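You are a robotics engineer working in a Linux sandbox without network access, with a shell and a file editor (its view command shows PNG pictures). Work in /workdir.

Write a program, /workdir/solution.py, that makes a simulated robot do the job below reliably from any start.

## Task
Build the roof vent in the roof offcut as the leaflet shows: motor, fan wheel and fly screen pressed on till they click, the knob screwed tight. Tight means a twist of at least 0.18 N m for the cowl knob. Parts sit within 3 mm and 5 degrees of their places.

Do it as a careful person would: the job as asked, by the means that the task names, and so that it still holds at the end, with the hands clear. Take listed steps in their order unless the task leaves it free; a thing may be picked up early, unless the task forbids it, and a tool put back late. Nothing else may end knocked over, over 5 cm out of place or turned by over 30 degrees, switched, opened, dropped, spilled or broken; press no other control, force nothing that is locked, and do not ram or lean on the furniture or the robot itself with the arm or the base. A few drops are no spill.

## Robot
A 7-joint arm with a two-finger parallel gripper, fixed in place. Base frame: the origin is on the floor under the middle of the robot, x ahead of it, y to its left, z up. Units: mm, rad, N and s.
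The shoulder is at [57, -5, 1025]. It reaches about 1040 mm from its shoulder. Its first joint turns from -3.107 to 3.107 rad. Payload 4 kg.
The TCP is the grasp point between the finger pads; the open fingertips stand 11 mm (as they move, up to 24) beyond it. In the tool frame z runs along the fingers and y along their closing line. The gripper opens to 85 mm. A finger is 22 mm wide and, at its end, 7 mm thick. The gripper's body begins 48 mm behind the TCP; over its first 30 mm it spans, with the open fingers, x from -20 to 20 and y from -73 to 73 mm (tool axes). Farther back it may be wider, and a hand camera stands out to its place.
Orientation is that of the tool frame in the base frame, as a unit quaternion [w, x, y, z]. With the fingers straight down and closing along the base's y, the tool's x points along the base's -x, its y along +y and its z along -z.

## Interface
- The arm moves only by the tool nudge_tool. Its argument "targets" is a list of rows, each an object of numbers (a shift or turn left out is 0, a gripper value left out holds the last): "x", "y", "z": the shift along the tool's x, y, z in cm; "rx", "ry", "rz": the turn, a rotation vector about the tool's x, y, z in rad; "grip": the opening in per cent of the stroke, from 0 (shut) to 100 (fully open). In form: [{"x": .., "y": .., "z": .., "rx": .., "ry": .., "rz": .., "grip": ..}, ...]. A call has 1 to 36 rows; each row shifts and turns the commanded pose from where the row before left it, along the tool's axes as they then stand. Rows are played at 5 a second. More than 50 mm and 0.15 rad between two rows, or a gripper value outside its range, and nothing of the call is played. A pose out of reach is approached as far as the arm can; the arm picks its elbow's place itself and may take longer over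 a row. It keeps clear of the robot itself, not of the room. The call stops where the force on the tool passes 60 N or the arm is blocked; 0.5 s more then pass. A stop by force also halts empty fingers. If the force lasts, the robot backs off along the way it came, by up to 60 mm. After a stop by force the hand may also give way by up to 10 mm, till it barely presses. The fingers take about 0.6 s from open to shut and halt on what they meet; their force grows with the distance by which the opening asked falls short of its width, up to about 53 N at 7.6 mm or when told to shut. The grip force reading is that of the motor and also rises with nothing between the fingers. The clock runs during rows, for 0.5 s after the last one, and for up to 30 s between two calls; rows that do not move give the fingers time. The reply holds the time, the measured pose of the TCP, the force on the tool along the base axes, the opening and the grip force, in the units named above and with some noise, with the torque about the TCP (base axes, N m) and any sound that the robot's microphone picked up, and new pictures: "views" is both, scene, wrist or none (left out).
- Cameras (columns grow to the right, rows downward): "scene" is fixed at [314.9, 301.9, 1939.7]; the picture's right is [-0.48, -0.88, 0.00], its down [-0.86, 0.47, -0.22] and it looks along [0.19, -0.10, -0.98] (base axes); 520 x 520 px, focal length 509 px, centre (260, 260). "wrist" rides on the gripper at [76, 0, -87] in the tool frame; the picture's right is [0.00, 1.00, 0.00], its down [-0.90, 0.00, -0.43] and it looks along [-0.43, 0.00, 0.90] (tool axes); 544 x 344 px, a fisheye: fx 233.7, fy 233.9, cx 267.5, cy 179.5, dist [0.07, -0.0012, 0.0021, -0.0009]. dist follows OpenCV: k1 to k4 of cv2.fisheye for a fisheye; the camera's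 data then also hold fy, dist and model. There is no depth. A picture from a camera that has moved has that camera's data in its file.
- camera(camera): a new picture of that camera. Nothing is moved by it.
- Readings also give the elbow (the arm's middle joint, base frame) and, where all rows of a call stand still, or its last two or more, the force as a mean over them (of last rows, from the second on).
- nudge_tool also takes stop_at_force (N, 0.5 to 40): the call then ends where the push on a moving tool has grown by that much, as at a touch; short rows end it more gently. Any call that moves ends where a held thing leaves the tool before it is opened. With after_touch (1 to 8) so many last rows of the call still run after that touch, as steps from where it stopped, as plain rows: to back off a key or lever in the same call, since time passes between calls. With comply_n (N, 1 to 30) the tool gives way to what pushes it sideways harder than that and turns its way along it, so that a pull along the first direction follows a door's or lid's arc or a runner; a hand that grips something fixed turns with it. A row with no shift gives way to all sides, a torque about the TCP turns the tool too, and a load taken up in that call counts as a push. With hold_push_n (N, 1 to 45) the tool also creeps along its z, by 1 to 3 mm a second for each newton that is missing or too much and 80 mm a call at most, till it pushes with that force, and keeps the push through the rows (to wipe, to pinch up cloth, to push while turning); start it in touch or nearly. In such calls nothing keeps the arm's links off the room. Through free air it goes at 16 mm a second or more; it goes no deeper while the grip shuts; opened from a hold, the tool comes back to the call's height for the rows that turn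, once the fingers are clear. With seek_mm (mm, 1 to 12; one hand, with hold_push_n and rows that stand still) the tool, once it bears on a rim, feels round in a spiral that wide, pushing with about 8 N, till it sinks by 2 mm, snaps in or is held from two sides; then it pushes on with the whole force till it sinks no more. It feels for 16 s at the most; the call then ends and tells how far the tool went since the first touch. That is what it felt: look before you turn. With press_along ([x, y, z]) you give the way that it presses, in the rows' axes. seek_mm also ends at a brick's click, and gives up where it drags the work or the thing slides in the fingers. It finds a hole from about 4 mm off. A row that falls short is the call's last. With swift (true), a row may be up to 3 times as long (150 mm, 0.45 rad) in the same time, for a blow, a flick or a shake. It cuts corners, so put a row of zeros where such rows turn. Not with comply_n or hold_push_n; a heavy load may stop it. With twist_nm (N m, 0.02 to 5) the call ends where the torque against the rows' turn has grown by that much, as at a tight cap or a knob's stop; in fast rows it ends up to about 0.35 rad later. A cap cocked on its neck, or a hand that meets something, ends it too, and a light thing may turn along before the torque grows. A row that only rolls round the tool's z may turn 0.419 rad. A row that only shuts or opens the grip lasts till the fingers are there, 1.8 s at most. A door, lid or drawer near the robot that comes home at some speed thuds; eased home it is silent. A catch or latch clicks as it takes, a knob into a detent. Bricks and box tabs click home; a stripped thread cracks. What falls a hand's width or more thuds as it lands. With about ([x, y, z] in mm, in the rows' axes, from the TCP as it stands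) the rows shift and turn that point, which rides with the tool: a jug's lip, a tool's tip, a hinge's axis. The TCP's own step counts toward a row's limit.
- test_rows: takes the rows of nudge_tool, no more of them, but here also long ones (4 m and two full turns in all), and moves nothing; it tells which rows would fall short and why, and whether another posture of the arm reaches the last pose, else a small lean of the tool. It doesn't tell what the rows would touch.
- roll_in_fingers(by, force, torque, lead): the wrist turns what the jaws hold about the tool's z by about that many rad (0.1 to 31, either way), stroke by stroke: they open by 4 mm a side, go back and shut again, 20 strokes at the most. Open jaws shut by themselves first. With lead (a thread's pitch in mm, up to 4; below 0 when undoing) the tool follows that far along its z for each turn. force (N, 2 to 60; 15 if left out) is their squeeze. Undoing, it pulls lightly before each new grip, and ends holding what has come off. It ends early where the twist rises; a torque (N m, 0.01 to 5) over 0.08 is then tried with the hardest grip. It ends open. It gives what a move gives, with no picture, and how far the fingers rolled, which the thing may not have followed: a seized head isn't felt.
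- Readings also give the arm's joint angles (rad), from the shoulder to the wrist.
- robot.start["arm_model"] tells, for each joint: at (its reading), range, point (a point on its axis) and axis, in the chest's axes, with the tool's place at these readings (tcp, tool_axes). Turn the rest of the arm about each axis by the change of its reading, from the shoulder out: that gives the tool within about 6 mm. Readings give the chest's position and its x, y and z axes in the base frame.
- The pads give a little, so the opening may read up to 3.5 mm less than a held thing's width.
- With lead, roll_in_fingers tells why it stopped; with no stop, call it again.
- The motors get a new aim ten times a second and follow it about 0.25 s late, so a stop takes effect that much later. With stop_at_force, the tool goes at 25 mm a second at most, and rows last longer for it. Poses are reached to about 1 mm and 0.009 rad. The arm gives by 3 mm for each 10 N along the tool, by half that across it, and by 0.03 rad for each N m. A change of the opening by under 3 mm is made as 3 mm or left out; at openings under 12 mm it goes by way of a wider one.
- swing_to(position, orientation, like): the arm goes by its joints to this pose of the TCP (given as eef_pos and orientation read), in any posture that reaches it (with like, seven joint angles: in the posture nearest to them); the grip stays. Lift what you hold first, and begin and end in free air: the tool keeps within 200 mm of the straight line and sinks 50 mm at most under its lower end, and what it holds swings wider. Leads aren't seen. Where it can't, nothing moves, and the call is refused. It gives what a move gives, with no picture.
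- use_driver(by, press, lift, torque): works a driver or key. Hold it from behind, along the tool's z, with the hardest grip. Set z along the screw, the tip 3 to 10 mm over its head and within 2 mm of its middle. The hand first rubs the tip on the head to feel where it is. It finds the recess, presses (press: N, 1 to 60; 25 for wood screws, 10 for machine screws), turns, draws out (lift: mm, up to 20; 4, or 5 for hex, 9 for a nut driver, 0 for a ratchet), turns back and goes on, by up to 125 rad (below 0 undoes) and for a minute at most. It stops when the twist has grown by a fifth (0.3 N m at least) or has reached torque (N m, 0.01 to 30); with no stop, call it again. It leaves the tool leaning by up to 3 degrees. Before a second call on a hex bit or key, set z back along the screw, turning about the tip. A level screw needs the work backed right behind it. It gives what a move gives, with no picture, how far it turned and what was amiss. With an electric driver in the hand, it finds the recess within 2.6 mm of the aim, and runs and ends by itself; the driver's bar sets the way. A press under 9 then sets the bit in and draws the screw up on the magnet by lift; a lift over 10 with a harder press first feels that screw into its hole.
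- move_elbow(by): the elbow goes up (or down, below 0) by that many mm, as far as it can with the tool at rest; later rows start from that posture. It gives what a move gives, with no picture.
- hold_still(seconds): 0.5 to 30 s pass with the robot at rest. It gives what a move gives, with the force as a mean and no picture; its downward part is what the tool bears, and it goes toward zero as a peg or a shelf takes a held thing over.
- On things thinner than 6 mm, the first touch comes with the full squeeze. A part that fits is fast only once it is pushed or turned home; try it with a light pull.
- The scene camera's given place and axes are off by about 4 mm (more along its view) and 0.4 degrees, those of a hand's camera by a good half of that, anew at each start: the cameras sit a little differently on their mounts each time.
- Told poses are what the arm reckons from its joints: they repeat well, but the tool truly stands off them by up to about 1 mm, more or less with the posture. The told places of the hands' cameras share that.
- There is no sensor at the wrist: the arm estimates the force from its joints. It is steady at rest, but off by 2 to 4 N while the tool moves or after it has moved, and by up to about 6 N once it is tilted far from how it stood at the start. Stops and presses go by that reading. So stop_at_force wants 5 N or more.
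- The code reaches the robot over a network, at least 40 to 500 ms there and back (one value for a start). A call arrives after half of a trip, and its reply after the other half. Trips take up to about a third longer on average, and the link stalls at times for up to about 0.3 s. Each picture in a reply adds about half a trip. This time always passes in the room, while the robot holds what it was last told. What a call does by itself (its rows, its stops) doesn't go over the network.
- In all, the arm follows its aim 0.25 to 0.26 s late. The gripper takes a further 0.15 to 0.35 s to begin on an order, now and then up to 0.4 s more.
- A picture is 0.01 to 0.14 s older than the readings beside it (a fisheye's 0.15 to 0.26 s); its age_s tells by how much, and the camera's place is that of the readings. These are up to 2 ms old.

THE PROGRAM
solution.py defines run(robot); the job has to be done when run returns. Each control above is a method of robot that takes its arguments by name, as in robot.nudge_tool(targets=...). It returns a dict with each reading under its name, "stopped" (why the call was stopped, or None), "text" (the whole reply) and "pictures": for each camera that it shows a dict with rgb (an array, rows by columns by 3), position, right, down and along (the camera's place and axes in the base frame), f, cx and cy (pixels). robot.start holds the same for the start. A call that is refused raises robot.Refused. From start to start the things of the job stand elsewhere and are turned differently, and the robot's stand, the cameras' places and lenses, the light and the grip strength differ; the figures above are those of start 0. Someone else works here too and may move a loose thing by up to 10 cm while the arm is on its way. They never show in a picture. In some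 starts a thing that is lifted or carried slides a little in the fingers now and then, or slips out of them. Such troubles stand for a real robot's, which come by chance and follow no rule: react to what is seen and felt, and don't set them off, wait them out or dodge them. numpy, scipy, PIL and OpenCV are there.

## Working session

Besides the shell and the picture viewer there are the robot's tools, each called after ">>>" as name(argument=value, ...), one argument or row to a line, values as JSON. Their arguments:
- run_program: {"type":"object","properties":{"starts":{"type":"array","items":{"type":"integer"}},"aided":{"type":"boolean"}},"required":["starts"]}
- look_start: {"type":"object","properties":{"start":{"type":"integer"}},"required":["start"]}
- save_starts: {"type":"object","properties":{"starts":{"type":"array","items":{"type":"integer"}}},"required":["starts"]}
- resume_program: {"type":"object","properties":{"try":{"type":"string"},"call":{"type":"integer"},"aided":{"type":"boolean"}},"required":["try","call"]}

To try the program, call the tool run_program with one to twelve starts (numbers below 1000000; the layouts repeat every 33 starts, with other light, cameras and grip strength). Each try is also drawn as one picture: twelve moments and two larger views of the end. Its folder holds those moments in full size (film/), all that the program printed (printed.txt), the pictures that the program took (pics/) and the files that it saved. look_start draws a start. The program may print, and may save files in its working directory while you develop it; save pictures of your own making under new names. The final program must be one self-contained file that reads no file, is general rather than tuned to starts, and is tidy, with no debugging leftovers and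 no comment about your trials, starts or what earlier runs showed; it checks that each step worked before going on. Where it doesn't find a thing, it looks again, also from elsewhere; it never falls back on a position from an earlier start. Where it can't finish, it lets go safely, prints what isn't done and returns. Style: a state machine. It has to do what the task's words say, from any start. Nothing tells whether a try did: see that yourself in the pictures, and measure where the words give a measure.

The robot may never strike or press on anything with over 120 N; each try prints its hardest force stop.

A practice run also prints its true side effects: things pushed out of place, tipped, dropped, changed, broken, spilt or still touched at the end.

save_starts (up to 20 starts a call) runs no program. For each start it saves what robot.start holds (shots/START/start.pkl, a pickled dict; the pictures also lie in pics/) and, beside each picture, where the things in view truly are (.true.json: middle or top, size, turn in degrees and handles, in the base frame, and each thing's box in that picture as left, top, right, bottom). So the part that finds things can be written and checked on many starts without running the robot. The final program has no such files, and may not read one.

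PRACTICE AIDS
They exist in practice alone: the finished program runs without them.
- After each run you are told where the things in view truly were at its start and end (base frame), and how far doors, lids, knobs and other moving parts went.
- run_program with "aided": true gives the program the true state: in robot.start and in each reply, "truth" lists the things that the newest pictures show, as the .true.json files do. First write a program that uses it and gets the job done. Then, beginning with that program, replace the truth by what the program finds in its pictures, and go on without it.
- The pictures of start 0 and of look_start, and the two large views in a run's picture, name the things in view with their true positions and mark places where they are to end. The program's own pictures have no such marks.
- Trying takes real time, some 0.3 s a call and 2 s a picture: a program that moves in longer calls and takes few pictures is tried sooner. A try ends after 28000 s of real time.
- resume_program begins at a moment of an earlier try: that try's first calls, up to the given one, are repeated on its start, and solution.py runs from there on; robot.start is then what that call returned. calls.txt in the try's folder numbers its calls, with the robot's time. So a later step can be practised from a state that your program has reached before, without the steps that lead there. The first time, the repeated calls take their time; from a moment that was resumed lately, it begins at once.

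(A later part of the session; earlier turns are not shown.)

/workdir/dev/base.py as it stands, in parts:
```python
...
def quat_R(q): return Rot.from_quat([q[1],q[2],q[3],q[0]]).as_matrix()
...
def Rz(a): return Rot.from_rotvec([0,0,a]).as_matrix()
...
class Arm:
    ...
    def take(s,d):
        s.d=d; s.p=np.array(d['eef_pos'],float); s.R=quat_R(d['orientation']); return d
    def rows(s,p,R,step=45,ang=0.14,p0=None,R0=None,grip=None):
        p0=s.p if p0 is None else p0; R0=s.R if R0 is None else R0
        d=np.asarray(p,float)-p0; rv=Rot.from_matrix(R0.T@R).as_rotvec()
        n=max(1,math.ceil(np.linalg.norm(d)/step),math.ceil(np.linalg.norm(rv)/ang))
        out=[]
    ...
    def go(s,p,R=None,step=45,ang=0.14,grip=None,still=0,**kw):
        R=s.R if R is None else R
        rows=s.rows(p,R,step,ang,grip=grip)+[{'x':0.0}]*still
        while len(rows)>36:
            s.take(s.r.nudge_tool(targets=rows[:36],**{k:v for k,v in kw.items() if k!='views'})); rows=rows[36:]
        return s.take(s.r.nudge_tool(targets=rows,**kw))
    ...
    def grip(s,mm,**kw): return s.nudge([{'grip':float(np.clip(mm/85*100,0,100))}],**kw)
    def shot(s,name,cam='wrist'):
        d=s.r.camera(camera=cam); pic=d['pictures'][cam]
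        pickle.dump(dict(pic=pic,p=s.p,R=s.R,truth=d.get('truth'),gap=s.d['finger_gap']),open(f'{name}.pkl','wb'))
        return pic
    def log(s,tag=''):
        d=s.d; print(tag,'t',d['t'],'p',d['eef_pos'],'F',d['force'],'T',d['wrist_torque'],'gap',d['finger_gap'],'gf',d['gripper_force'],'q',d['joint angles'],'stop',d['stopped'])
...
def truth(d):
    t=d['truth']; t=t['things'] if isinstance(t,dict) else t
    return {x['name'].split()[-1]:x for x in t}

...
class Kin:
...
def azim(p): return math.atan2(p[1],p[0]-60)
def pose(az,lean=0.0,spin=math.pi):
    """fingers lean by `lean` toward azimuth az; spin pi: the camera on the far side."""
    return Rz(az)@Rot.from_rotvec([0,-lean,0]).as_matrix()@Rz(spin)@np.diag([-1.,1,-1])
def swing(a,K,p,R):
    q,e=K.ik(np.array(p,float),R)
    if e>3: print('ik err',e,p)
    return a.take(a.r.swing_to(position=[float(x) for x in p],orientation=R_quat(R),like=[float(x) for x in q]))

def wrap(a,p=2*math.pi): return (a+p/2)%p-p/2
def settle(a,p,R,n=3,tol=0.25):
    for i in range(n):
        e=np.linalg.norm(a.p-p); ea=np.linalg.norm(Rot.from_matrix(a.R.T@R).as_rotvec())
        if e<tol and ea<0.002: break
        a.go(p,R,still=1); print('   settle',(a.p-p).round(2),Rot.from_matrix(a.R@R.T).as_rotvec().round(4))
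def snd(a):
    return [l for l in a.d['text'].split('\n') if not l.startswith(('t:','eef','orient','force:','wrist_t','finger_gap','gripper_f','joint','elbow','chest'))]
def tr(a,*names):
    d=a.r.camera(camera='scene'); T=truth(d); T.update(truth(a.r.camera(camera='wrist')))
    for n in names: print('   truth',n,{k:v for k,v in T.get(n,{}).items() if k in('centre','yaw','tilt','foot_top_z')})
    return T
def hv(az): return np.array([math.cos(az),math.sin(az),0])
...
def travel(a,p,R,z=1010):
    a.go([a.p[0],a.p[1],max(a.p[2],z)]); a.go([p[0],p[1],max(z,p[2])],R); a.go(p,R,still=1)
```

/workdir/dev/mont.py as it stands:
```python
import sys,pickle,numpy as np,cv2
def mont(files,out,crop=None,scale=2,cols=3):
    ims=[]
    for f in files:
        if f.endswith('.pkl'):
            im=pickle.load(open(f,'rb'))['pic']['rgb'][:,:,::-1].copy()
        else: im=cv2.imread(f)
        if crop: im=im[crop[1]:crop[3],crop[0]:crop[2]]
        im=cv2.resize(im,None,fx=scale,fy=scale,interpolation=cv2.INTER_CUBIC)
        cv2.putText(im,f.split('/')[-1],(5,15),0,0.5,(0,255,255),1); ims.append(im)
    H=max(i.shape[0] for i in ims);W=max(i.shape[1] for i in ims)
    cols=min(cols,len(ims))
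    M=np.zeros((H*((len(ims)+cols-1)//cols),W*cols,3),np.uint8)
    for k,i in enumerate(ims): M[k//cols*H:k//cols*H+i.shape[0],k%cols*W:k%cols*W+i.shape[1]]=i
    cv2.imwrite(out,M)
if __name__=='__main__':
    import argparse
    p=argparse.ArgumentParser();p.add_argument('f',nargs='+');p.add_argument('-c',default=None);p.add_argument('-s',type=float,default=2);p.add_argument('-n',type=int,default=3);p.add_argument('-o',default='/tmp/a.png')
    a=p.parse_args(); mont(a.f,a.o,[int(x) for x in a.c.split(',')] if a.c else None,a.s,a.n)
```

```bash
cd /workdir; R=runs/005_start0; sed 's/ q \[.*\] stop/ stop/' $R/printed.txt | cut -c1-220 | head -32; python3 dev/mont.py $R/s[1357].pkl $R/b[1357].pkl -s 1.5 -n 2 -c 0,0,544,310;  python3 dev/mont.py $R/bs?.pkl -s 3 -n 3 -c 100,100,330,330 -o /tmp/b.png
```

```text
sw t 9.7 p [500.0, 200.0, 1099.5] F [-0.9, -0.7, 0.0] T [0.21, -0.19, 0.2] gap 85.3 gf 0.1 stop None
   settle [ 0.3  -0.86  0.72] [-0.0015  0.0012  0.0001]
   settle [ 0.5   0.24 -0.08] [ 0.0062 -0.0024  0.0009]
   settle [-1.3  -0.16 -0.38] [-0.0076 -0.0054  0.0003]
at seal t 22.6 p [575.9, 485.1, 876.0] F [-1.2, 0.6, -0.7] T [0.04, 0.01, -0.05] gap 39.5 gf 0.1 stop None
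gripped t 24.1 p [575.9, 485.0, 875.9] F [-1.2, 0.6, -0.6] T [0.03, -0.04, -0.07] gap 13.3 gf 52.6 stop None
   truth seal {'centre': [540.0, 534.0, 895.0], 'yaw': -139.0, 'tilt': 1, 'foot_top_z': [890.0, 900.0]}
   truth seal {'centre': [665.0, 200.0, 920.0], 'yaw': 180.0, 'tilt': 0, 'foot_top_z': [915.0, 924.0]}
   settle [ 0.1  -0.1  -0.18] [0.0017 0.006  0.0061]
   settle [ 0.1  -0.    0.02] [-0.0038 -0.004  -0.0042]
   settle [ 0.1  -0.2  -0.28] [-0.0003  0.006   0.006 ]
   settle [ 0.4  -0.2   0.62] [-0.0058 -0.002  -0.0043]
   settle [ 0.1  -0.7   0.12] [-0.0003  0.006   0.006 ]
   settle [-0.1   0.4   0.12] [ 0.0041 -0.002  -0.0018]
touch [661.403998   137.9        916.38009997] t 42.0 p [661.6, 138.0, 916.1] F [-1.2, 0.4, 0.4] T [-0.11, -0.05, 0.15] gap 12.7 gf 53.1 stop stopped in row 6: the force on the tool changed by as much as was asked; the c
["stopped in row 6: the force on the tool changed by as much as was asked; the commanded pose now lies on the row's line, as far along as the tool got"]
still t 43.3 p [661.6, 138.0, 916.1] F [-1.2, 0.5, 0.2] T [-0.11, -0.1, 0.15] gap 12.7 gf 52.6 stop None
open t 44.8 p [661.6, 138.0, 916.1] F [-1.2, 0.4, 0.1] T [-0.1, -0.11, 0.13] gap 29.6 gf 0.2 stop None
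   truth seal {'centre': [665.0, 200.0, 894.0], 'yaw': 180.0, 'tilt': 0, 'foot_top_z': [890.0, 898.0]}
   settle [ 0.17  0.   -0.12] [ 0.0022 -0.0016 -0.0027]
   settle [ 0.17 -0.1  -0.32] [ 0.0034 -0.0018  0.0081]
   settle [ 0.37 -0.2   0.68] [-0.0062  0.0024 -0.0007]
at body t 58.2 p [755.7, 400.2, 909.5] F [-1.7, 0.2, -0.5] T [0.11, -0.33, 0.04] gap 29.6 gf 0.0 stop None
gripped t 59.8 p [755.7, 400.1, 909.8] F [-1.9, 0.2, 0.1] T [-0.03, -0.39, 0.03] gap 5.7 gf 50.8 stop None
lifted t 61.7 p [754.8, 400.1, 948.3] F [-1.6, 0.2, -1.2] T [0.12, -0.24, -0.16] gap 5.7 gf 51.3 stop None
   truth body {'centre': [734.0, 448.0, 916.0], 'yaw': -9.0, 'tilt': 1, 'foot_top_z': [888.0, 944.0]}
show t 67.2 p [500.0, 350.4, 1400.6] F [-1.6, 0.6, 0.6] T [-0.04, 0.34, -0.48] gap 5.7 gf 50.9 stop None
   truth body {'centre': [668.0, 202.0, 945.0], 'yaw': -5.0, 'tilt': 2, 'foot_top_z': [916.0, 975.0]}
   settle [ 0.25 -0.37  0.08] [-0.0014 -0.0004  0.0005]
   settle [-0.55  0.33 -0.32] [0.0004 0.0002 0.001 ]
   settle [-0.15  0.33  0.08] [0.0004 0.0002 0.001 ]
   settle [0.75 0.03 0.18] [ 0.0034 -0.0008 -0.0005]
```

View /tmp/a.png

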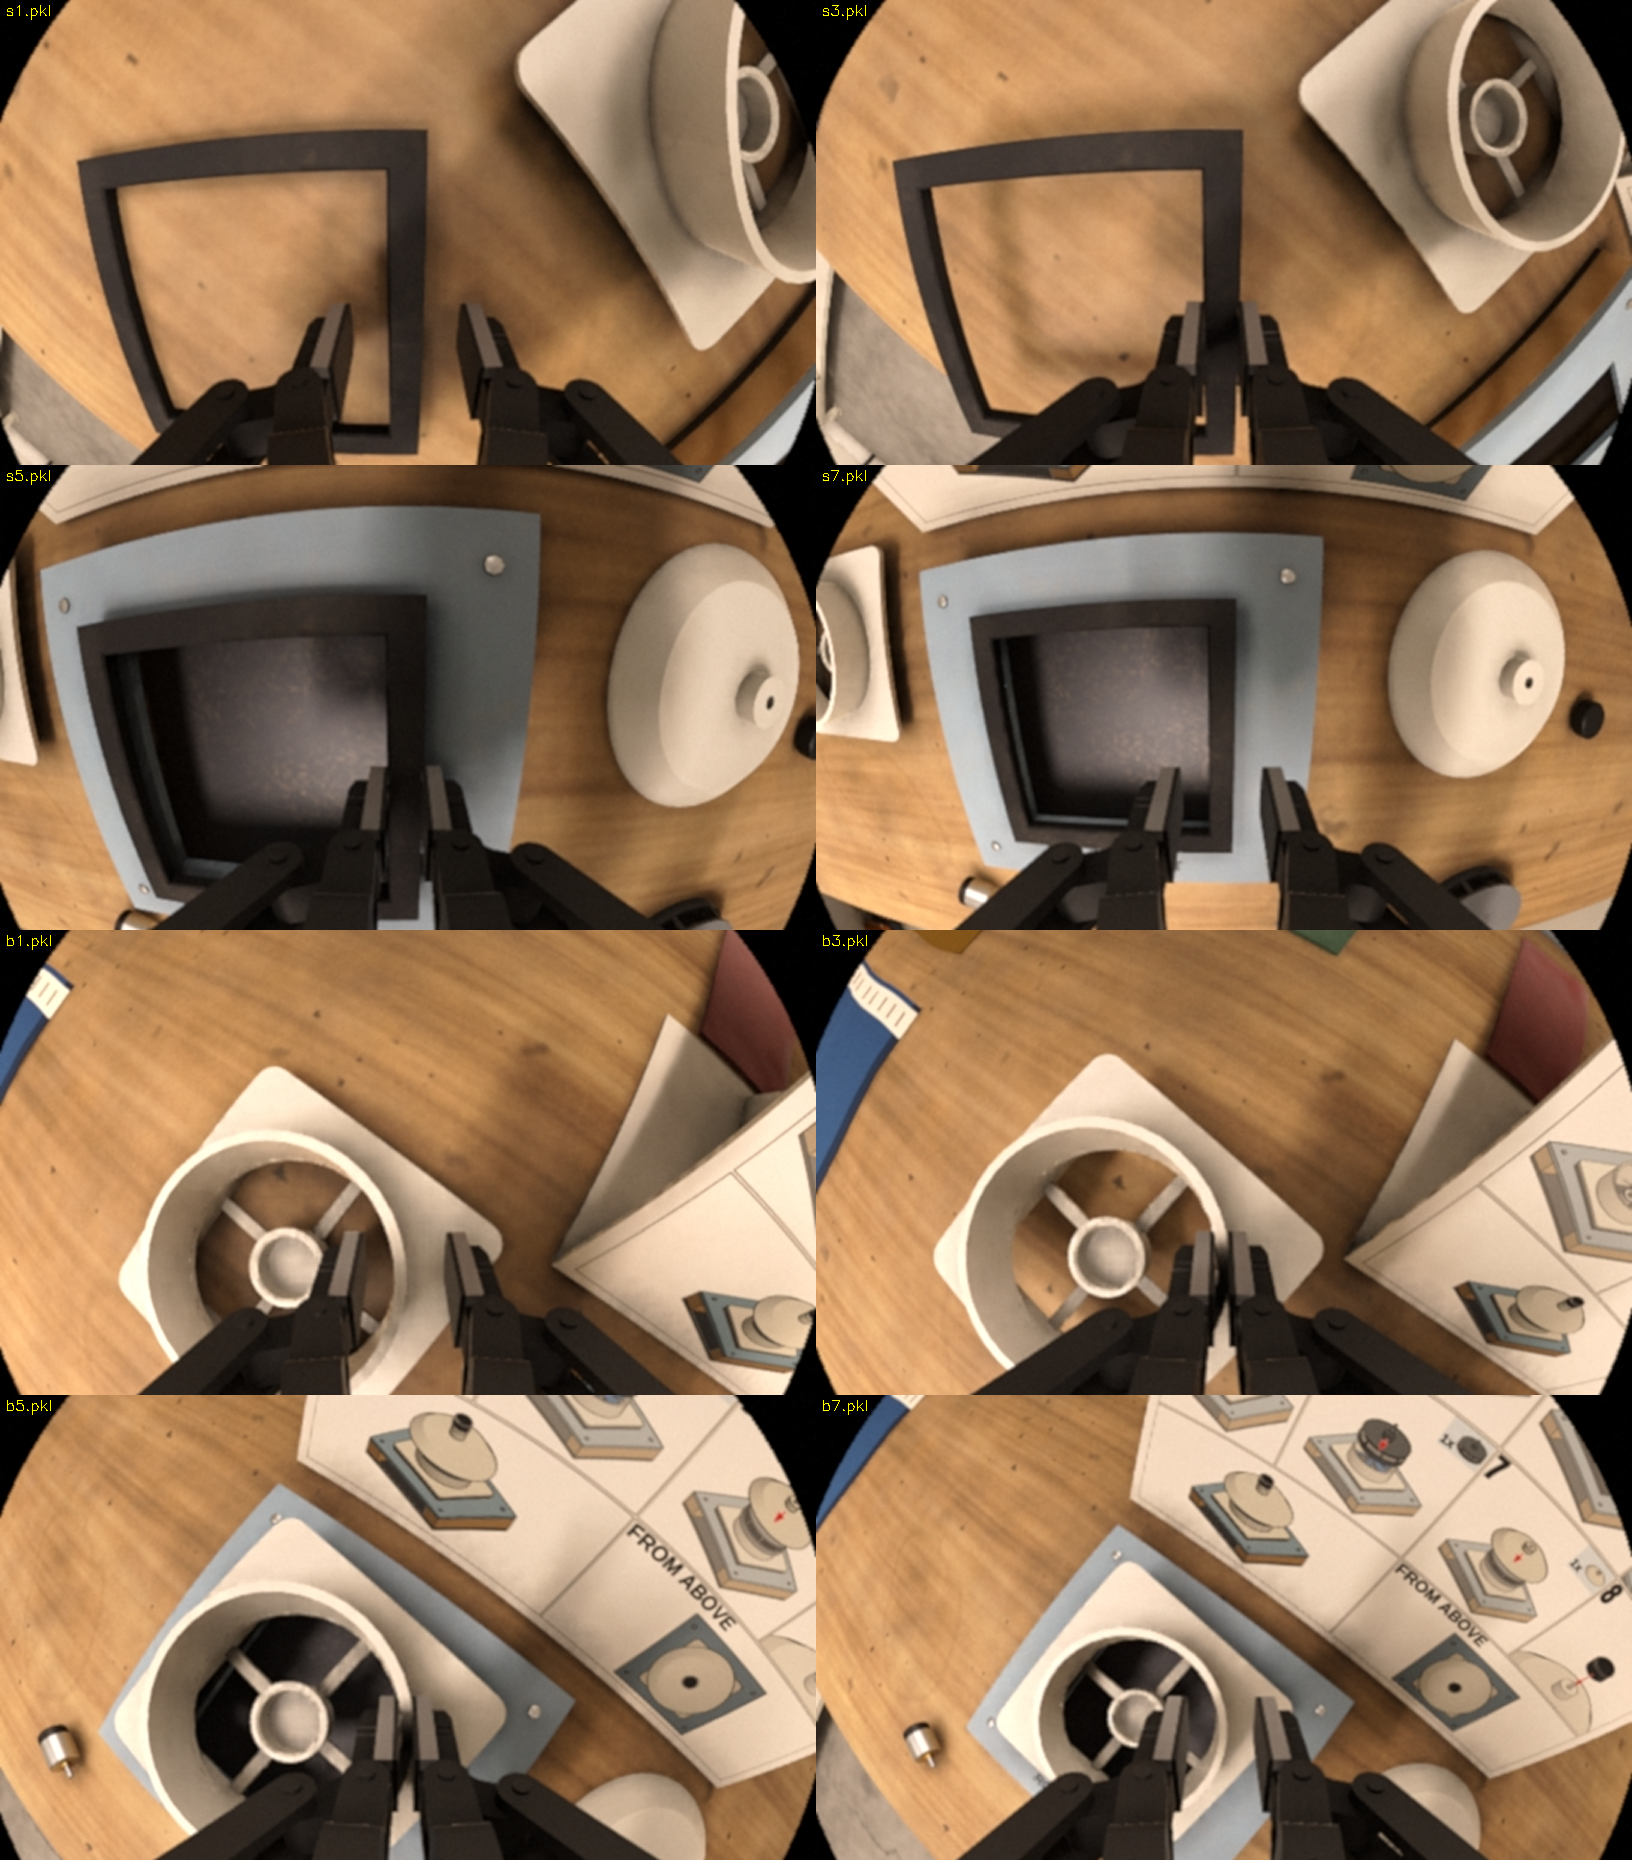

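View /tmp/b.png

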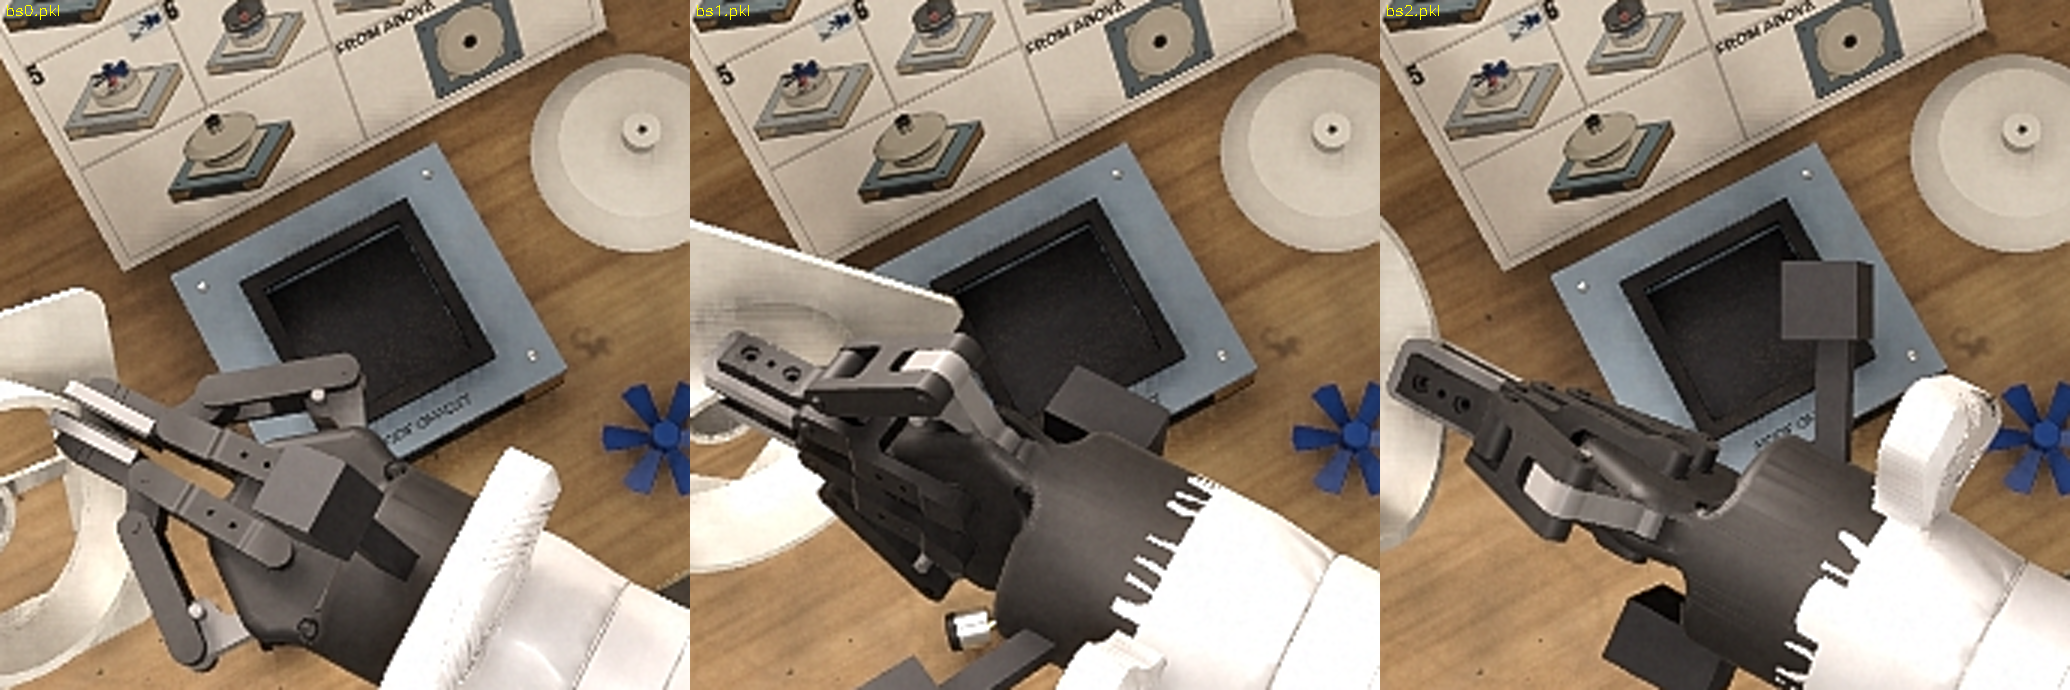

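```bash
cd /workdir; R=runs/005_start0; python3 dev/mont.py $R/bs?.pkl -s 3 -n 3 -c 0,110,220,340 -o /tmp/b.png
```

```text
(no output)
```

View /tmp/b.png

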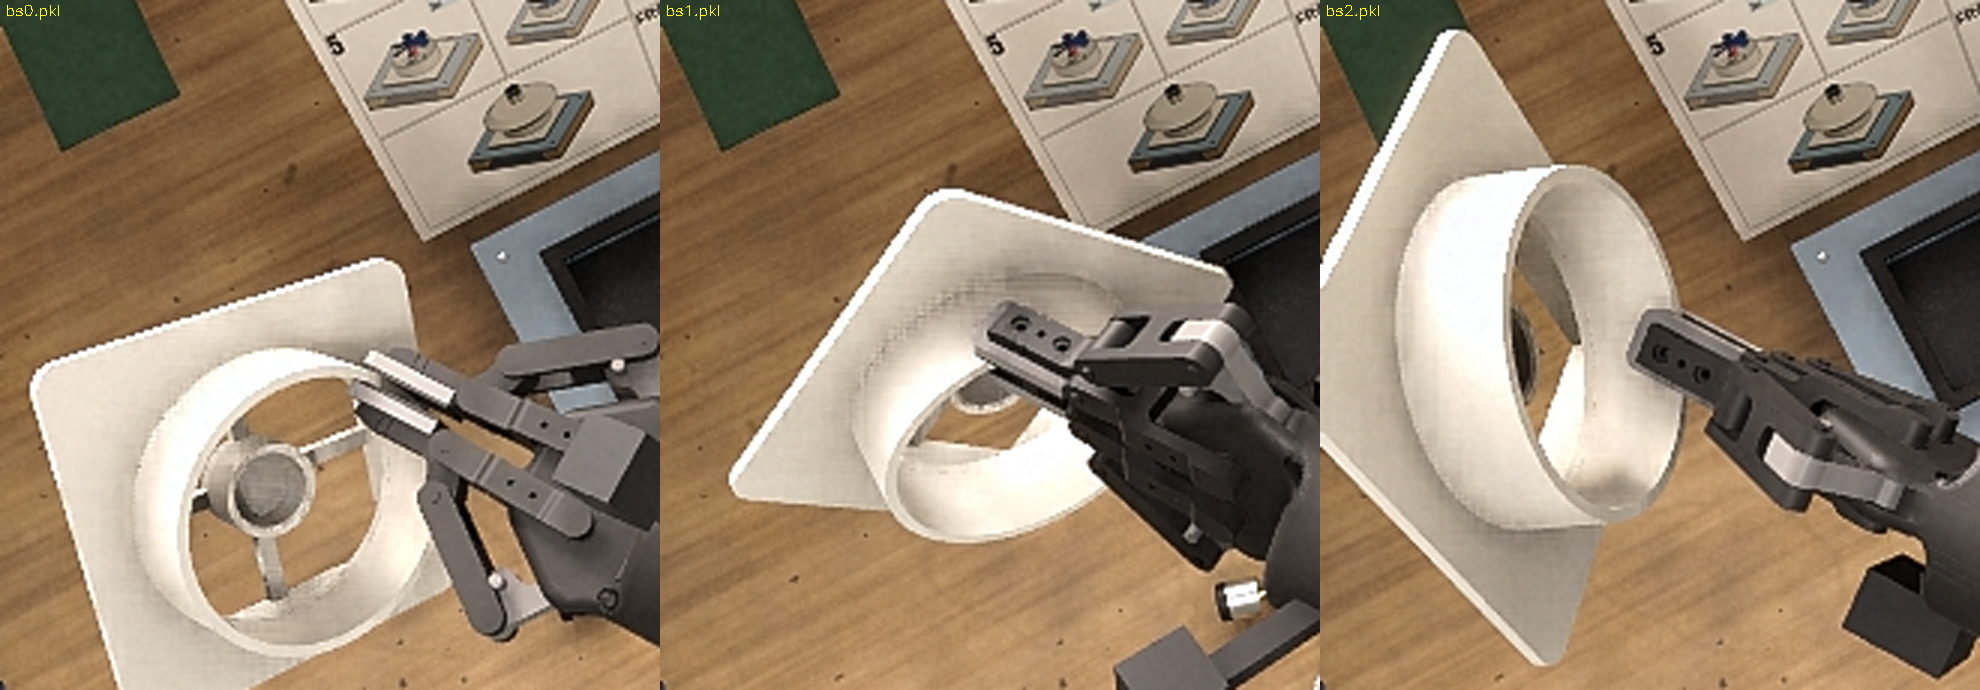

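```bash
cd /workdir; cat > dev/ex4.py <<'EOF'
def steps(a,tag,n,d=0.1,**kw):
    for i in range(n):
        a.go(a.p-d*10*Z,still=0,**kw); print('   ',tag,i,a.p,a.d['force'],a.d['wrist_torque'],snd(a))
        if a.d['force'][2]>45: break
def run(robot):
    a=Arm(robot); K=Kin(robot.start); T=truth(robot.start); O=np.array([665,200,890.])-[0.5,-0.2,0]
    a.go([a.p[0],a.p[1],1200])
    swing(a,K,[500,200,1100],pose(0.4,0)); a.log('sw')
    c=np.array(T['seal']['centre']); az=azim(c); h=az+wrap(math.radians(T['seal']['yaw'])-az,math.pi/2)
    g=c+62.5*hv(h-math.pi/2); g[2]=850+25.5; R=pose(h,0.1); g-=R[:,2]*24-np.array([0,0,-24.]); g[2]+=1
    a.grip(40); travel(a,g+40*Z,R); a.go(g,R,step=10,still=1); settle(a,g,R)
    a.grip(0); a.go(g+40*Z,R,step=15,still=2)
    dh=wrap(0-h,math.pi/2); R2=Rz(dh)@R; p=O+Rz(dh)@(g-c)+4*Z-[.7,-.2,0]
    travel(a,p+25*Z,R2,z=960); a.go(p+5*Z,R2,step=10); settle(a,p+5*Z,R2)
    a.go(p-5*Z,R2,step=2,stop_at_force=6)
    a.grip(30); a.go(a.p+50*Z,step=15); tr(a,'seal')
    # body
    c=np.array(T['body']['centre']); h=azim(c); R=pose(h,0.55); g=c+52*hv(h-math.pi/2); g[2]=850+42; g-=R[:,2]*12
    travel(a,g+45*Z,R); a.go(g,R,step=10,still=1); settle(a,g,R); a.log('at body')
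    a.grip(0); a.log('gripped'); a.go(g+60*Z,R,step=15,still=2); a.log('lifted'); a.shot('b3'); t=tr(a,'body')['body']
    dh=wrap(0-math.radians(t['yaw']),math.pi/2); R2=Rz(dh)@a.R
    p=O+Rz(dh)@(a.p-t['centre']); p[2]=g[2]+40+8-16
    travel(a,p+35*Z,R2,z=1000); a.go(p+22*Z,R2,step=10); settle(a,p+22*Z,R2); a.shot('b5'); t=tr(a,'body')['body']
    p[:2]=a.p[:2]+np.array([665,200])-t['centre'][:2]; a.go(p+21*Z,R2); settle(a,p+21*Z,R2); tr(a,'body')
    a.go(p-8*Z,R2,step=2,stop_at_force=8); a.log(f'touch {p}'); print(snd(a)); a.shot('b6');tr(a,'body','seal')
    a.grip(25); a.log('open'); a.go(a.p+60*Z,step=15); tr(a,'body','seal','offcut'); a.shot('b7')
    # motor
    t=T['motor']; y=math.radians(t['yaw']); G=np.array(t['centre'])-7*hv(y); R=pose(y+math.pi,math.pi/4); g=G-R[:,2]*18.3
    a.grip(50); travel(a,g+40*Z,R); a.shot('m0'); a.go(g,R,step=10,still=1); settle(a,g,R); a.log('at motor'); a.shot('m1')
    a.grip(0); a.log('gripped'); a.shot('m2'); a.go(g+60*Z,R,step=15,still=2); a.shot('m3'); tr(a,'motor')
    G2=np.array([500,450,864.]); R2=pose(azim(G2)+math.pi-0.3,-math.pi/4); g2=G2-R2[:,2]*18.3
    a.go(g+120*Z,pose(y+math.pi,0)); a.log('up'); a.go(a.p,pose(azim(G2)+math.pi-0.3,0)); a.log('turned'); a.go(g2+50*Z,R2); a.log('over'); tr(a,'motor')
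    a.go(g2+6*Z,R2,step=15); a.shot('m4'); a.go(g2-6*Z,R2,step=2,stop_at_force=6); a.log(f'touch {g2}'); tr(a,'motor'); a.grip(50); a.shot('m5'); a.go(a.p+60*Z,step=15); t=tr(a,'motor')['motor']
    h=azim(G2); a.go(a.p+40*Z,pose(h+math.pi-.3,0)); a.go(a.p,pose(h+1.4,0)); R=pose(h,0); g=np.array(t['centre']); g[2]=850+16+23.3
    a.go(g+40*Z,R,still=1); a.shot('m6'); a.go(g,R,step=10); settle(a,g,R); a.shot('m7'); a.grip(0); a.log('gripped'); a.shot('m8'); a.go(g+100*Z,R); a.shot('m9'); tr(a,'motor')
    R=pose(0.3,0); p=O+0; p[2]=882+19+16+23.3
    travel(a,p+25*Z,R,z=1010); a.shot('m10'); a.go(p+5*Z,R,step=10); settle(a,p+5*Z,R); a.shot('m11'); tr(a,'motor','body')
    a.go(p-25*Z,R,step=2,stop_at_force=6); a.log(f'touch {p}'); print(snd(a)); a.shot('m12'); tr(a,'motor','body')
EOF
cat dev/base.py dev/ex4.py > solution.py
```

```text
(no output)
```

>>> run_program(
  starts=[0],
  aided=true,
)

```text
start 0: the program ran to its end; ended at 143 s after 122 calls; force stops 0; side effects: vent motor is still touched; picture: runs/006_start0/film.png
truly, at the start (base frame, mm): square seal middle [538.0, 534.0, 854.0], turned -139.0 degrees; vent body middle [730.0, 446.0, 876.0], turned -4.0 degrees; vent cowl middle [700.0, -50.0, 870.0], turned -90.0 degrees; fan motor middle [500.0, 353.0, 864.0], turned -106.0 degrees; fan wheel middle [492.0, 48.0, 861.0], turned -179.0 degrees; fly screen middle [464.0, -100.0, 886.0], turned 158.0 degrees; cowl knob middle [670.0, -170.0, 859.0], turned 87.0 degrees
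truly, at the end (base frame, mm): square seal middle [664.0, 199.0, 894.0], turned -180.0 degrees; vent body middle [740.0, 458.0, 876.0], turned -2.0 degrees; vent cowl middle [700.0, -50.0, 870.0], turned -90.0 degrees; fan motor middle [664.0, 200.0, 897.0], turned -178.0 degrees; fan wheel middle [492.0, 48.0, 861.0], turned -179.0 degrees; fly screen middle [464.0, -100.0, 886.0], turned 158.0 degrees; cowl knob middle [670.0, -170.0, 859.0], turned 87.0 degrees; roof offcut middle [665.0, 200.0, 870.0], turned -90.0 degrees; vent leaflet middle [897.0, 130.0, 983.0], turned -90.0 degrees; fabric swatch middle [1100.0, 262.0, 852.0], its own corners [[1000.0, 311.0, 851.0], [1001.0, 311.0, 854.0], [1200.0, 306.0, 853.0], [1199.0, 308.0, 851.0]], 52% lying open
0.04, -0.18] gap 28.1 gf 52.7 q [-0.223, 0.827, -0.878, 1.976, -0.337, 0.066, 1.309] stop None
   truth motor {'centre': [501.0, 353.0, 924.0], 'yaw': -157.0, 'tilt': 91, 'foot_top_z': [910.0, 939.0]}
up t 94.8 p [498.8, 347.0, 997.4] F [-0.7, 0.0, -1.8] T [0.13, -0.09, -0.11] gap 28.1 gf 52.9 q [0.557, 0.646, -0.223, 1.117, 0.138, 1.388, 0.536] stop None
turned t 98.8 p [498.7, 346.9, 996.4] F [-0.9, -0.7, -1.4] T [0.19, 0.02, 0.08] gap 28.1 gf 52.7 q [0.323, 0.749, -0.757, 1.094, 0.49, 1.468, 2.649] stop None
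over t 101.3 p [488.5, 444.0, 926.5] F [-1.3, 0.2, 0.0] T [0.05, -0.02, 0.19] gap 28.1 gf 52.9 q [0.62, 0.592, -0.49, 1.904, 1.724, 0.574, 1.194] stop None
   truth motor {'centre': [500.0, 450.0, 922.0], 'yaw': -150.0, 'tilt': 1, 'foot_top_z': [901.0, 943.0]}
touch [488.6232144  443.83447088 876.9400541 ] t 105.8 p [489.5, 443.6, 876.4] F [-1.6, 1.0, 1.1] T [-0.03, -0.08, -0.04] gap 28.1 gf 53.0 q [0.625, 0.705, -0.489, 1.95, 1.984, 0.641, 0.939] stop stopped in row 7: the force on the tool changed by as much as was asked; the commanded pose now lies on the row's line, as far along as the tool got
   truth motor {'centre': [502.0, 450.0, 871.0], 'yaw': -151.0, 'tilt': 0, 'foot_top_z': [850.0, 892.0]}
   truth motor {'centre': [502.0, 450.0, 871.0], 'yaw': -151.0, 'tilt': 0, 'foot_top_z': [850.0, 892.0]}
   settle [0.2 0.2 0.2] [ 0.0014  0.0071 -0.0018]
   settle [0.  0.1 0.1] [ 0.0042 -0.0048 -0.0018]
   settle [0.1 0.2 0.3] [-0.0037 -0.0016 -0.0018]
gripped t 125.0 p [502.0, 450.2, 889.5] F [-1.0, 0.4, -0.9] T [0.19, 0.0, -0.01] gap 27.6 gf 52.6 q [0.698, 0.915, -0.241, 0.948, 0.201, 1.3, -0.108] stop None
   truth motor {'centre': [502.0, 448.0, 971.0], 'yaw': -150.0, 'tilt': 0, 'foot_top_z': [950.0, 992.0]}
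   settle [0.5 0.  0.5] [-0.0017 -0.0023  0.001 ]
   settle [-0.5  0.6 -0.3] [-0.0017 -0.0023  0.001 ]
   settle [0.5 0.  0.4] [ 0.0034  0.0046 -0.0069]
   truth motor {'centre': [664.0, 200.0, 927.0], 'yaw': -179.0, 'tilt': 0, 'foot_top_z': [906.0, 949.0]}
   truth body {'centre': [740.0, 458.0, 876.0], 'yaw': -2.0, 'tilt': 0, 'foot_top_z': [850.0, 902.0]}
touch [664.5 200.2 940.3] t 142.1 p [664.7, 200.5, 914.8] F [-0.7, -0.7, -0.6] T [0.37, -0.03, 0.16] gap 27.6 gf 52.6 q [0.255, 0.906, -0.171, 0.873, 0.141, 1.372, -0.087] stop None
[]
   truth motor {'centre': [664.0, 200.0, 897.0], 'yaw': -178.0, 'tilt': 0, 'foot_top_z': [876.0, 918.0]}
   truth body {'centre': [740.0, 458.0, 876.0], 'yaw': -2.0, 'tilt': 0, 'foot_top_z': [850.0, 902.0]}
```

```bash
cd /workdir; R=runs/006_start0; sed 's/ q \[.*\] stop/ stop/' $R/printed.txt | cut -c1-220 | grep -v settle | head -18; python3 dev/mont.py $R/b3.pkl $R/m{0,2,4,6,7,8,9,12}.pkl -s 2 -n 3 -c 130,60,410,320
```

```text
sw t 9.7 p [500.1, 199.9, 1100.2] F [-1.2, -0.9, -0.3] T [0.23, -0.21, 0.11] gap 85.3 gf 0.1 stop None
   truth seal {'centre': [664.0, 199.0, 894.0], 'yaw': -180.0, 'tilt': 0, 'foot_top_z': [890.0, 898.0]}
at body t 50.0 p [753.3, 398.5, 902.5] F [-0.4, -0.7, -0.4] T [0.17, -0.02, 0.01] gap 29.6 gf 0.1 stop None
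gripped t 51.2 p [753.4, 398.5, 902.8] F [-0.4, -0.4, -0.3] T [0.08, -0.12, -0.01] gap 6.0 gf 52.3 stop None
lifted t 53.1 p [753.2, 399.4, 961.1] F [-0.4, 0.9, -1.8] T [-0.13, -0.02, -0.05] gap 6.0 gf 51.7 stop None
   truth body {'centre': [730.0, 445.0, 936.0], 'yaw': -4.0, 'tilt': 1, 'foot_top_z': [908.0, 964.0]}
   truth body {'centre': [740.0, 458.0, 876.0], 'yaw': -2.0, 'tilt': 0, 'foot_top_z': [850.0, 902.0]}
   truth body {'centre': [740.0, 458.0, 876.0], 'yaw': -2.0, 'tilt': 0, 'foot_top_z': [850.0, 902.0]}
touch [ 615.4        -101.9         934.23029426] t 72.1 p [616.0, -101.8, 925.9] F [-1.7, 0.6, 0.9] T [-0.07, -0.1, 0.04] gap 0.0 gf 42.5 stop None
[]
   truth body {'centre': [740.0, 458.0, 876.0], 'yaw': -2.0, 'tilt': 0, 'foot_top_z': [850.0, 902.0]}
   truth seal {'centre': [664.0, 199.0, 894.0], 'yaw': -180.0, 'tilt': 0, 'foot_top_z': [890.0, 898.0]}
open t 74.2 p [616.1, -101.9, 926.1] F [-1.8, 0.7, 0.9] T [-0.08, -0.09, 0.01] gap 24.7 gf 0.1 stop None
   truth body {'centre': [740.0, 458.0, 876.0], 'yaw': -2.0, 'tilt': 0, 'foot_top_z': [850.0, 902.0]}
   truth seal {'centre': [664.0, 199.0, 894.0], 'yaw': -180.0, 'tilt': 0, 'foot_top_z': [890.0, 898.0]}
   truth offcut {'centre': [665.0, 200.0, 870.0], 'yaw': -90.0, 'tilt': 0, 'foot_top_z': [850.0, 890.0]}
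at motor t 88.2 p [497.5, 347.6, 876.9] F [-1.5, 0.6, 0.3] T [0.03, -0.02, -0.17] gap 49.9 gf 0.0 stop None
gripped t 90.0 p [497.5, 347.6, 877.0] F [-1.4, 0.7, 0.4] T [0.0, -0.04, -0.18] gap 28.1 gf 52.7 stop None
```

View /tmp/a.png

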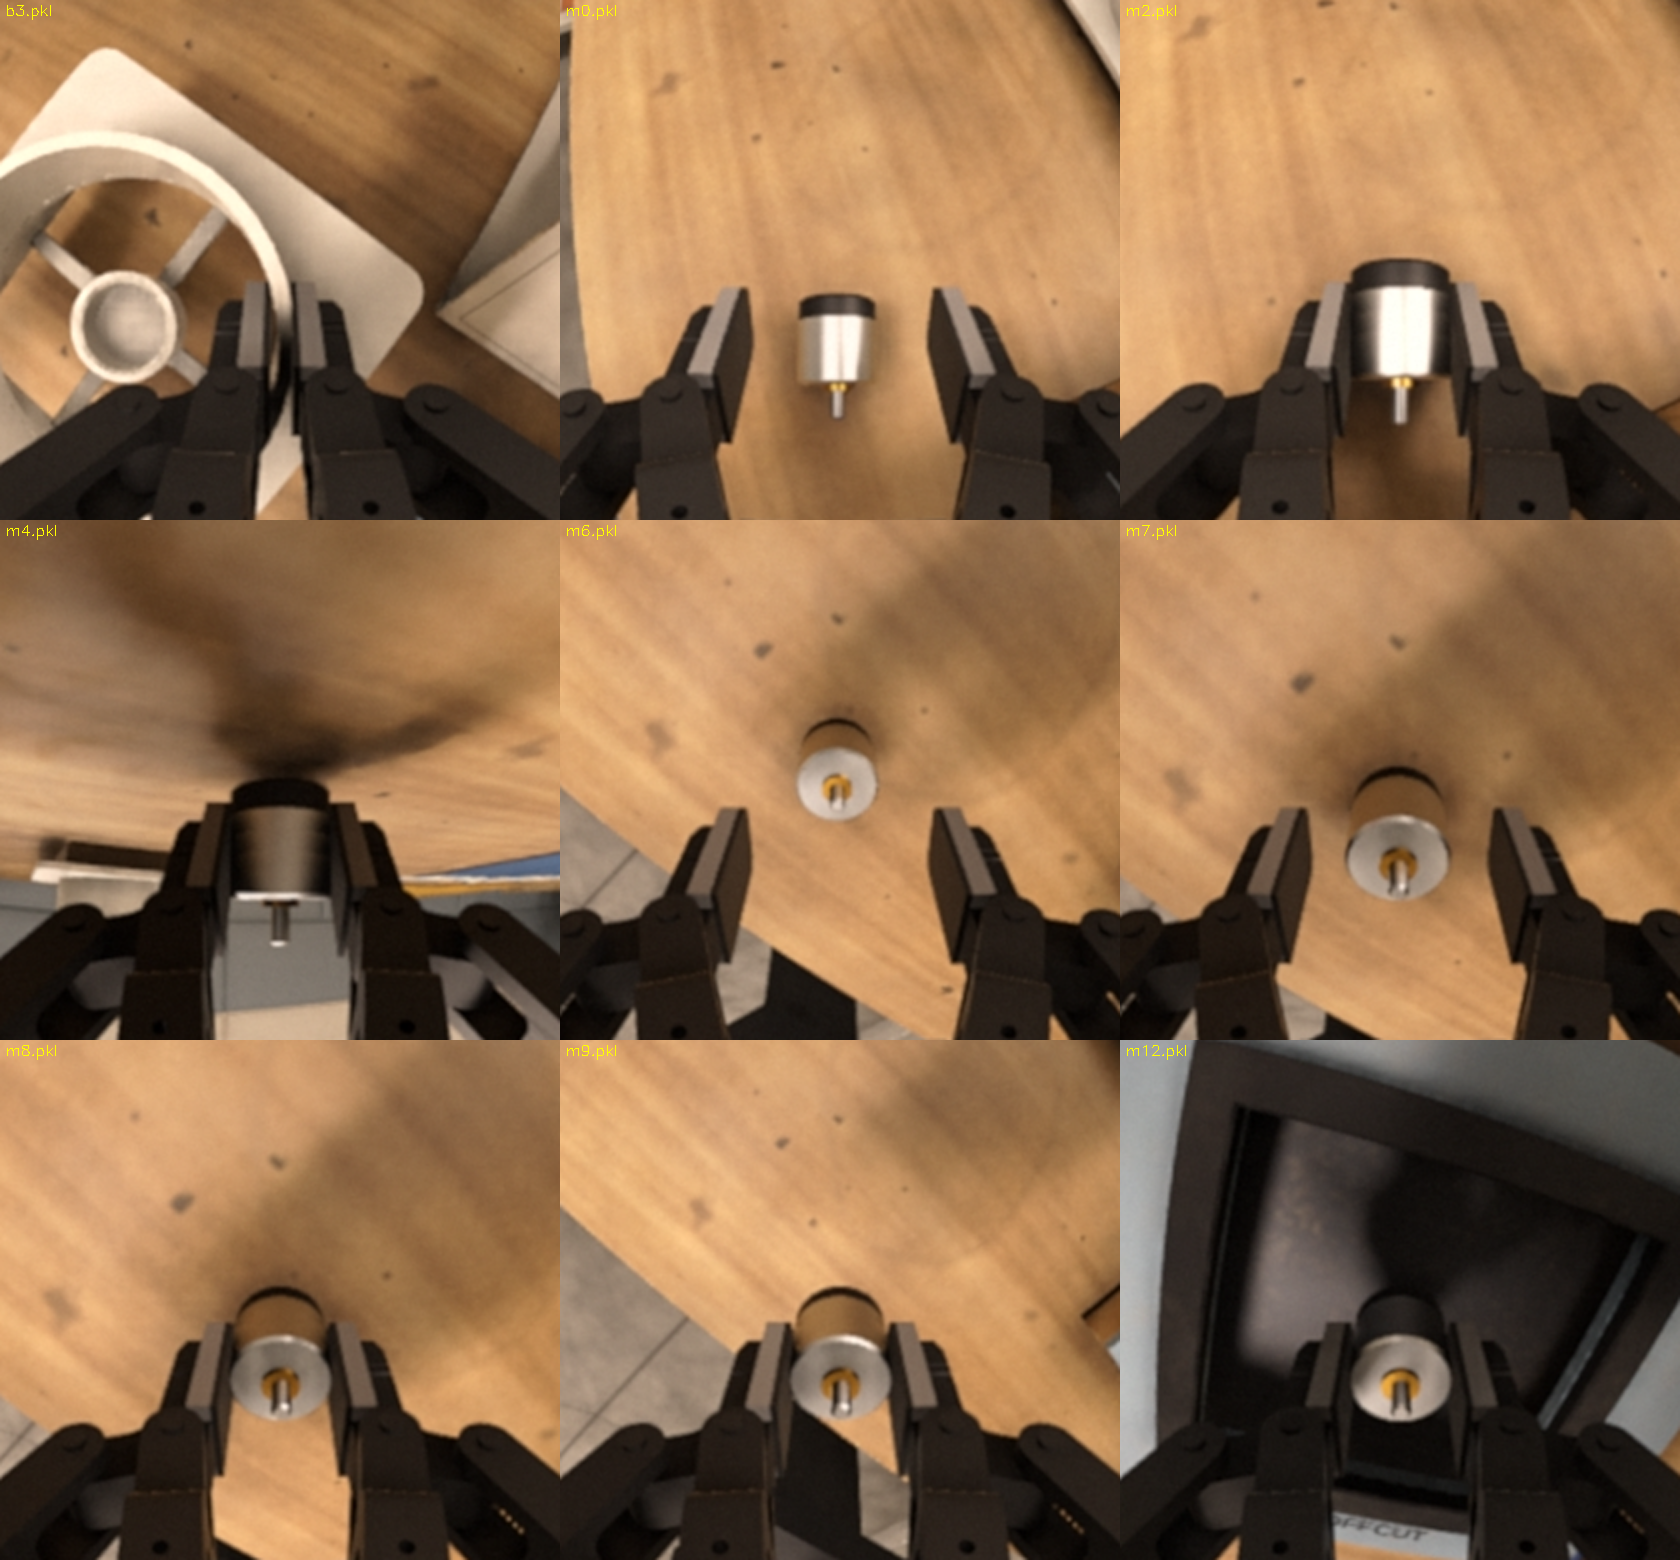

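```bash
cd /workdir; python3 - <<'EOF'
s=open('dev/base.py').read()
s=s.replace("s.R=quat_R(d['orientation']); return d","""s.R=quat_R(d['orientation'])
        x=[l for l in d['text'].split('\\n') if not l.startswith(('t:','eef','orient','force:','wrist_t','finger_gap','gripper_f','joint','elbow','chest'))]
        if x: print('  ## t',d['t'],[l[:200] for l in x],'gap',d['finger_gap'])
        return d""")
open('dev/base.py','w').write(s)
s=open('dev/ex4.py').read()
i=s.index("    # body"); j=s.index("    # motor")
s=s[:i]+'''    for k in range(3):
        T=tr(a,'body'); c=np.array(T['body']['centre']); h=azim(c); R=pose(h,0.55); g=c+52*hv(h-math.pi/2); g[2]=850+42; g-=R[:,2]*12
        a.grip(30); travel(a,g+45*Z,R); a.go(g,R,step=10,still=1); a.log('at body')
        a.grip(0); a.log('gripped'); a.go(g+60*Z,R,step=15,still=2); a.log('lifted'); t=tr(a,'body')['body']
        dh=wrap(0-math.radians(t['yaw']),math.pi/2); R2=Rz(dh)@a.R
        p=O+Rz(dh)@(a.p-t['centre']); p[2]=g[2]+40+8-16
        if a.d['finger_gap']<2: continue
        travel(a,p+35*Z,R2,z=980); a.log('there')
        if a.d['finger_gap']<2: continue
        a.go(p+22*Z,R2,step=10); a.shot('b5'); t=tr(a,'body')['body']
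        p[:2]=a.p[:2]+np.array([665,200])-t['centre'][:2]; a.go(p+21*Z,R2); settle(a,p+21*Z,R2); tr(a,'body')
        a.go(p-8*Z,R2,step=2,stop_at_force=8); a.log(f'touch {p}'); a.shot('b6');tr(a,'body','seal')
        a.grip(25); a.log('open'); a.go(a.p+60*Z,step=15); T=tr(a,'body','seal','offcut'); a.shot('b7'); break
'''+s[j:]
open('dev/ex4.py','w').write(s)
EOF
cat dev/base.py dev/ex4.py > solution.py
```

```text
(no output)
```

>>> run_program(
  starts=[0],
  aided=true,
)

```text
start 0: the program ran to its end; ended at 136 s after 118 calls; force stops 0; side effects: vent motor is still touched; picture: runs/007_start0/film.png
truly, at the start (base frame, mm): square seal middle [538.0, 534.0, 854.0], turned -139.0 degrees; vent body middle [730.0, 446.0, 876.0], turned -4.0 degrees; vent cowl middle [700.0, -50.0, 870.0], turned -90.0 degrees; fan motor middle [500.0, 353.0, 864.0], turned -106.0 degrees; fan wheel middle [492.0, 48.0, 861.0], turned -179.0 degrees; fly screen middle [464.0, -100.0, 886.0], turned 158.0 degrees; cowl knob middle [670.0, -170.0, 859.0], turned 87.0 degrees
truly, at the end (base frame, mm): vent body middle [665.0, 200.0, 908.0], turned 0.0 degrees; vent cowl middle [700.0, -50.0, 870.0], turned -90.0 degrees; fan motor middle [665.0, 200.0, 909.0], turned 179.0 degrees; fan wheel middle [492.0, 48.0, 861.0], turned -179.0 degrees; fly screen middle [464.0, -100.0, 886.0], turned 158.0 degrees; cowl knob middle [670.0, -170.0, 859.0], turned 87.0 degrees; roof offcut middle [665.0, 200.0, 870.0], turned -90.0 degrees; vent leaflet middle [897.0, 130.0, 983.0], turned -90.0 degrees; fabric swatch middle [1100.0, 262.0, 852.0], its own corners [[1000.0, 311.0, 851.0], [1001.0, 311.0, 854.0], [1200.0, 306.0, 853.0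], [1199.0, 308.0, 851.0]], 52% lying open
2.0]}
  ## t 99.0 ["stopped in row 6: the force on the tool changed by as much as was asked; the commanded pose now lies on the row's line, as far along as the tool got"] gap 28.1
touch [488.6232144  443.83447088 876.9400541 ] t 99.0 p [488.6, 443.9, 876.9] F [-1.9, 0.4, 1.1] T [0.02, -0.06, 0.07] gap 28.1 gf 52.6 q [0.524, 0.754, -0.654, 1.944, 1.967, 0.744, 1.018] stop stopped in row 6: the force on the tool changed by as much as was asked; the commanded pose now lies on the row's line, as far along as the tool got
   truth motor {'centre': [501.0, 450.0, 871.0], 'yaw': -154.0, 'tilt': 1, 'foot_top_z': [850.0, 892.0]}
  ## t 100.9 ['mean force: [-1.56, 0.39, 0.68]'] gap 50.4
   truth motor {'centre': [501.0, 450.0, 871.0], 'yaw': -153.0, 'tilt': 0, 'foot_top_z': [850.0, 892.0]}
   settle [ 0.2 -0.3  0.8] [ 0.0005 -0.0063  0.    ]
   settle [-0.3 -0.2  0.3] [-0.0003 -0.0045  0.0026]
   settle [-0.1  0.8 -1.5] [ 0.0003  0.0045 -0.0044]
  ## t 118.0 ['mean force: [-0.39, -0.44, -0.47]'] gap 28.1
gripped t 118.0 p [500.9, 450.6, 888.2] F [-0.4, -0.4, -0.6] T [0.18, -0.01, 0.05] gap 28.1 gf 53.0 q [0.616, 0.946, -0.454, 0.944, 0.372, 1.323, -0.199] stop None
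   truth motor {'centre': [501.0, 449.0, 973.0], 'yaw': -153.0, 'tilt': 0, 'foot_top_z': [952.0, 994.0]}
   settle [-0.1  0.2  0.4] [ 0.0029 -0.0056  0.001 ]
   settle [-0.1  0.1  0.2] [ 0.0029 -0.0056  0.001 ]
   settle [0.1 0.2 0. ] [-0.0006  0.004  -0.0009]
   truth motor {'centre': [664.0, 200.0, 928.0], 'yaw': 179.0, 'tilt': 0, 'foot_top_z': [907.0, 949.0]}
   truth body {'centre': [665.0, 200.0, 908.0], 'yaw': 0.0, 'tilt': 0, 'foot_top_z': [882.0, 934.0]}
  ## t 135.0 ["stopped in row 14: the force on the tool changed by as much as was asked; the commanded pose now lies on the row's line, as far along as the tool got"] gap 28.1
touch [664.5 200.2 940.3] t 135.0 p [665.0, 200.2, 926.5] F [-0.4, -0.7, -0.4] T [0.14, -0.06, 0.27] gap 28.1 gf 52.7 q [0.19, 0.925, -0.36, 0.829, 0.288, 1.431, -0.155] stop stopped in row 14: the force on the tool changed by as much as was asked; the commanded pose now lies on the row's line, as far along as the tool got
["stopped in row 14: the force on the tool changed by as much as was asked; the commanded pose now lies on the row's line, as far along as the tool got"]
   truth motor {'centre': [665.0, 200.0, 909.0], 'yaw': 179.0, 'tilt': 0, 'foot_top_z': [888.0, 930.0]}
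   truth body {'centre': [665.0, 200.0, 908.0], 'yaw': 0.0, 'tilt': 0, 'foot_top_z': [882.0, 934.0]}
```

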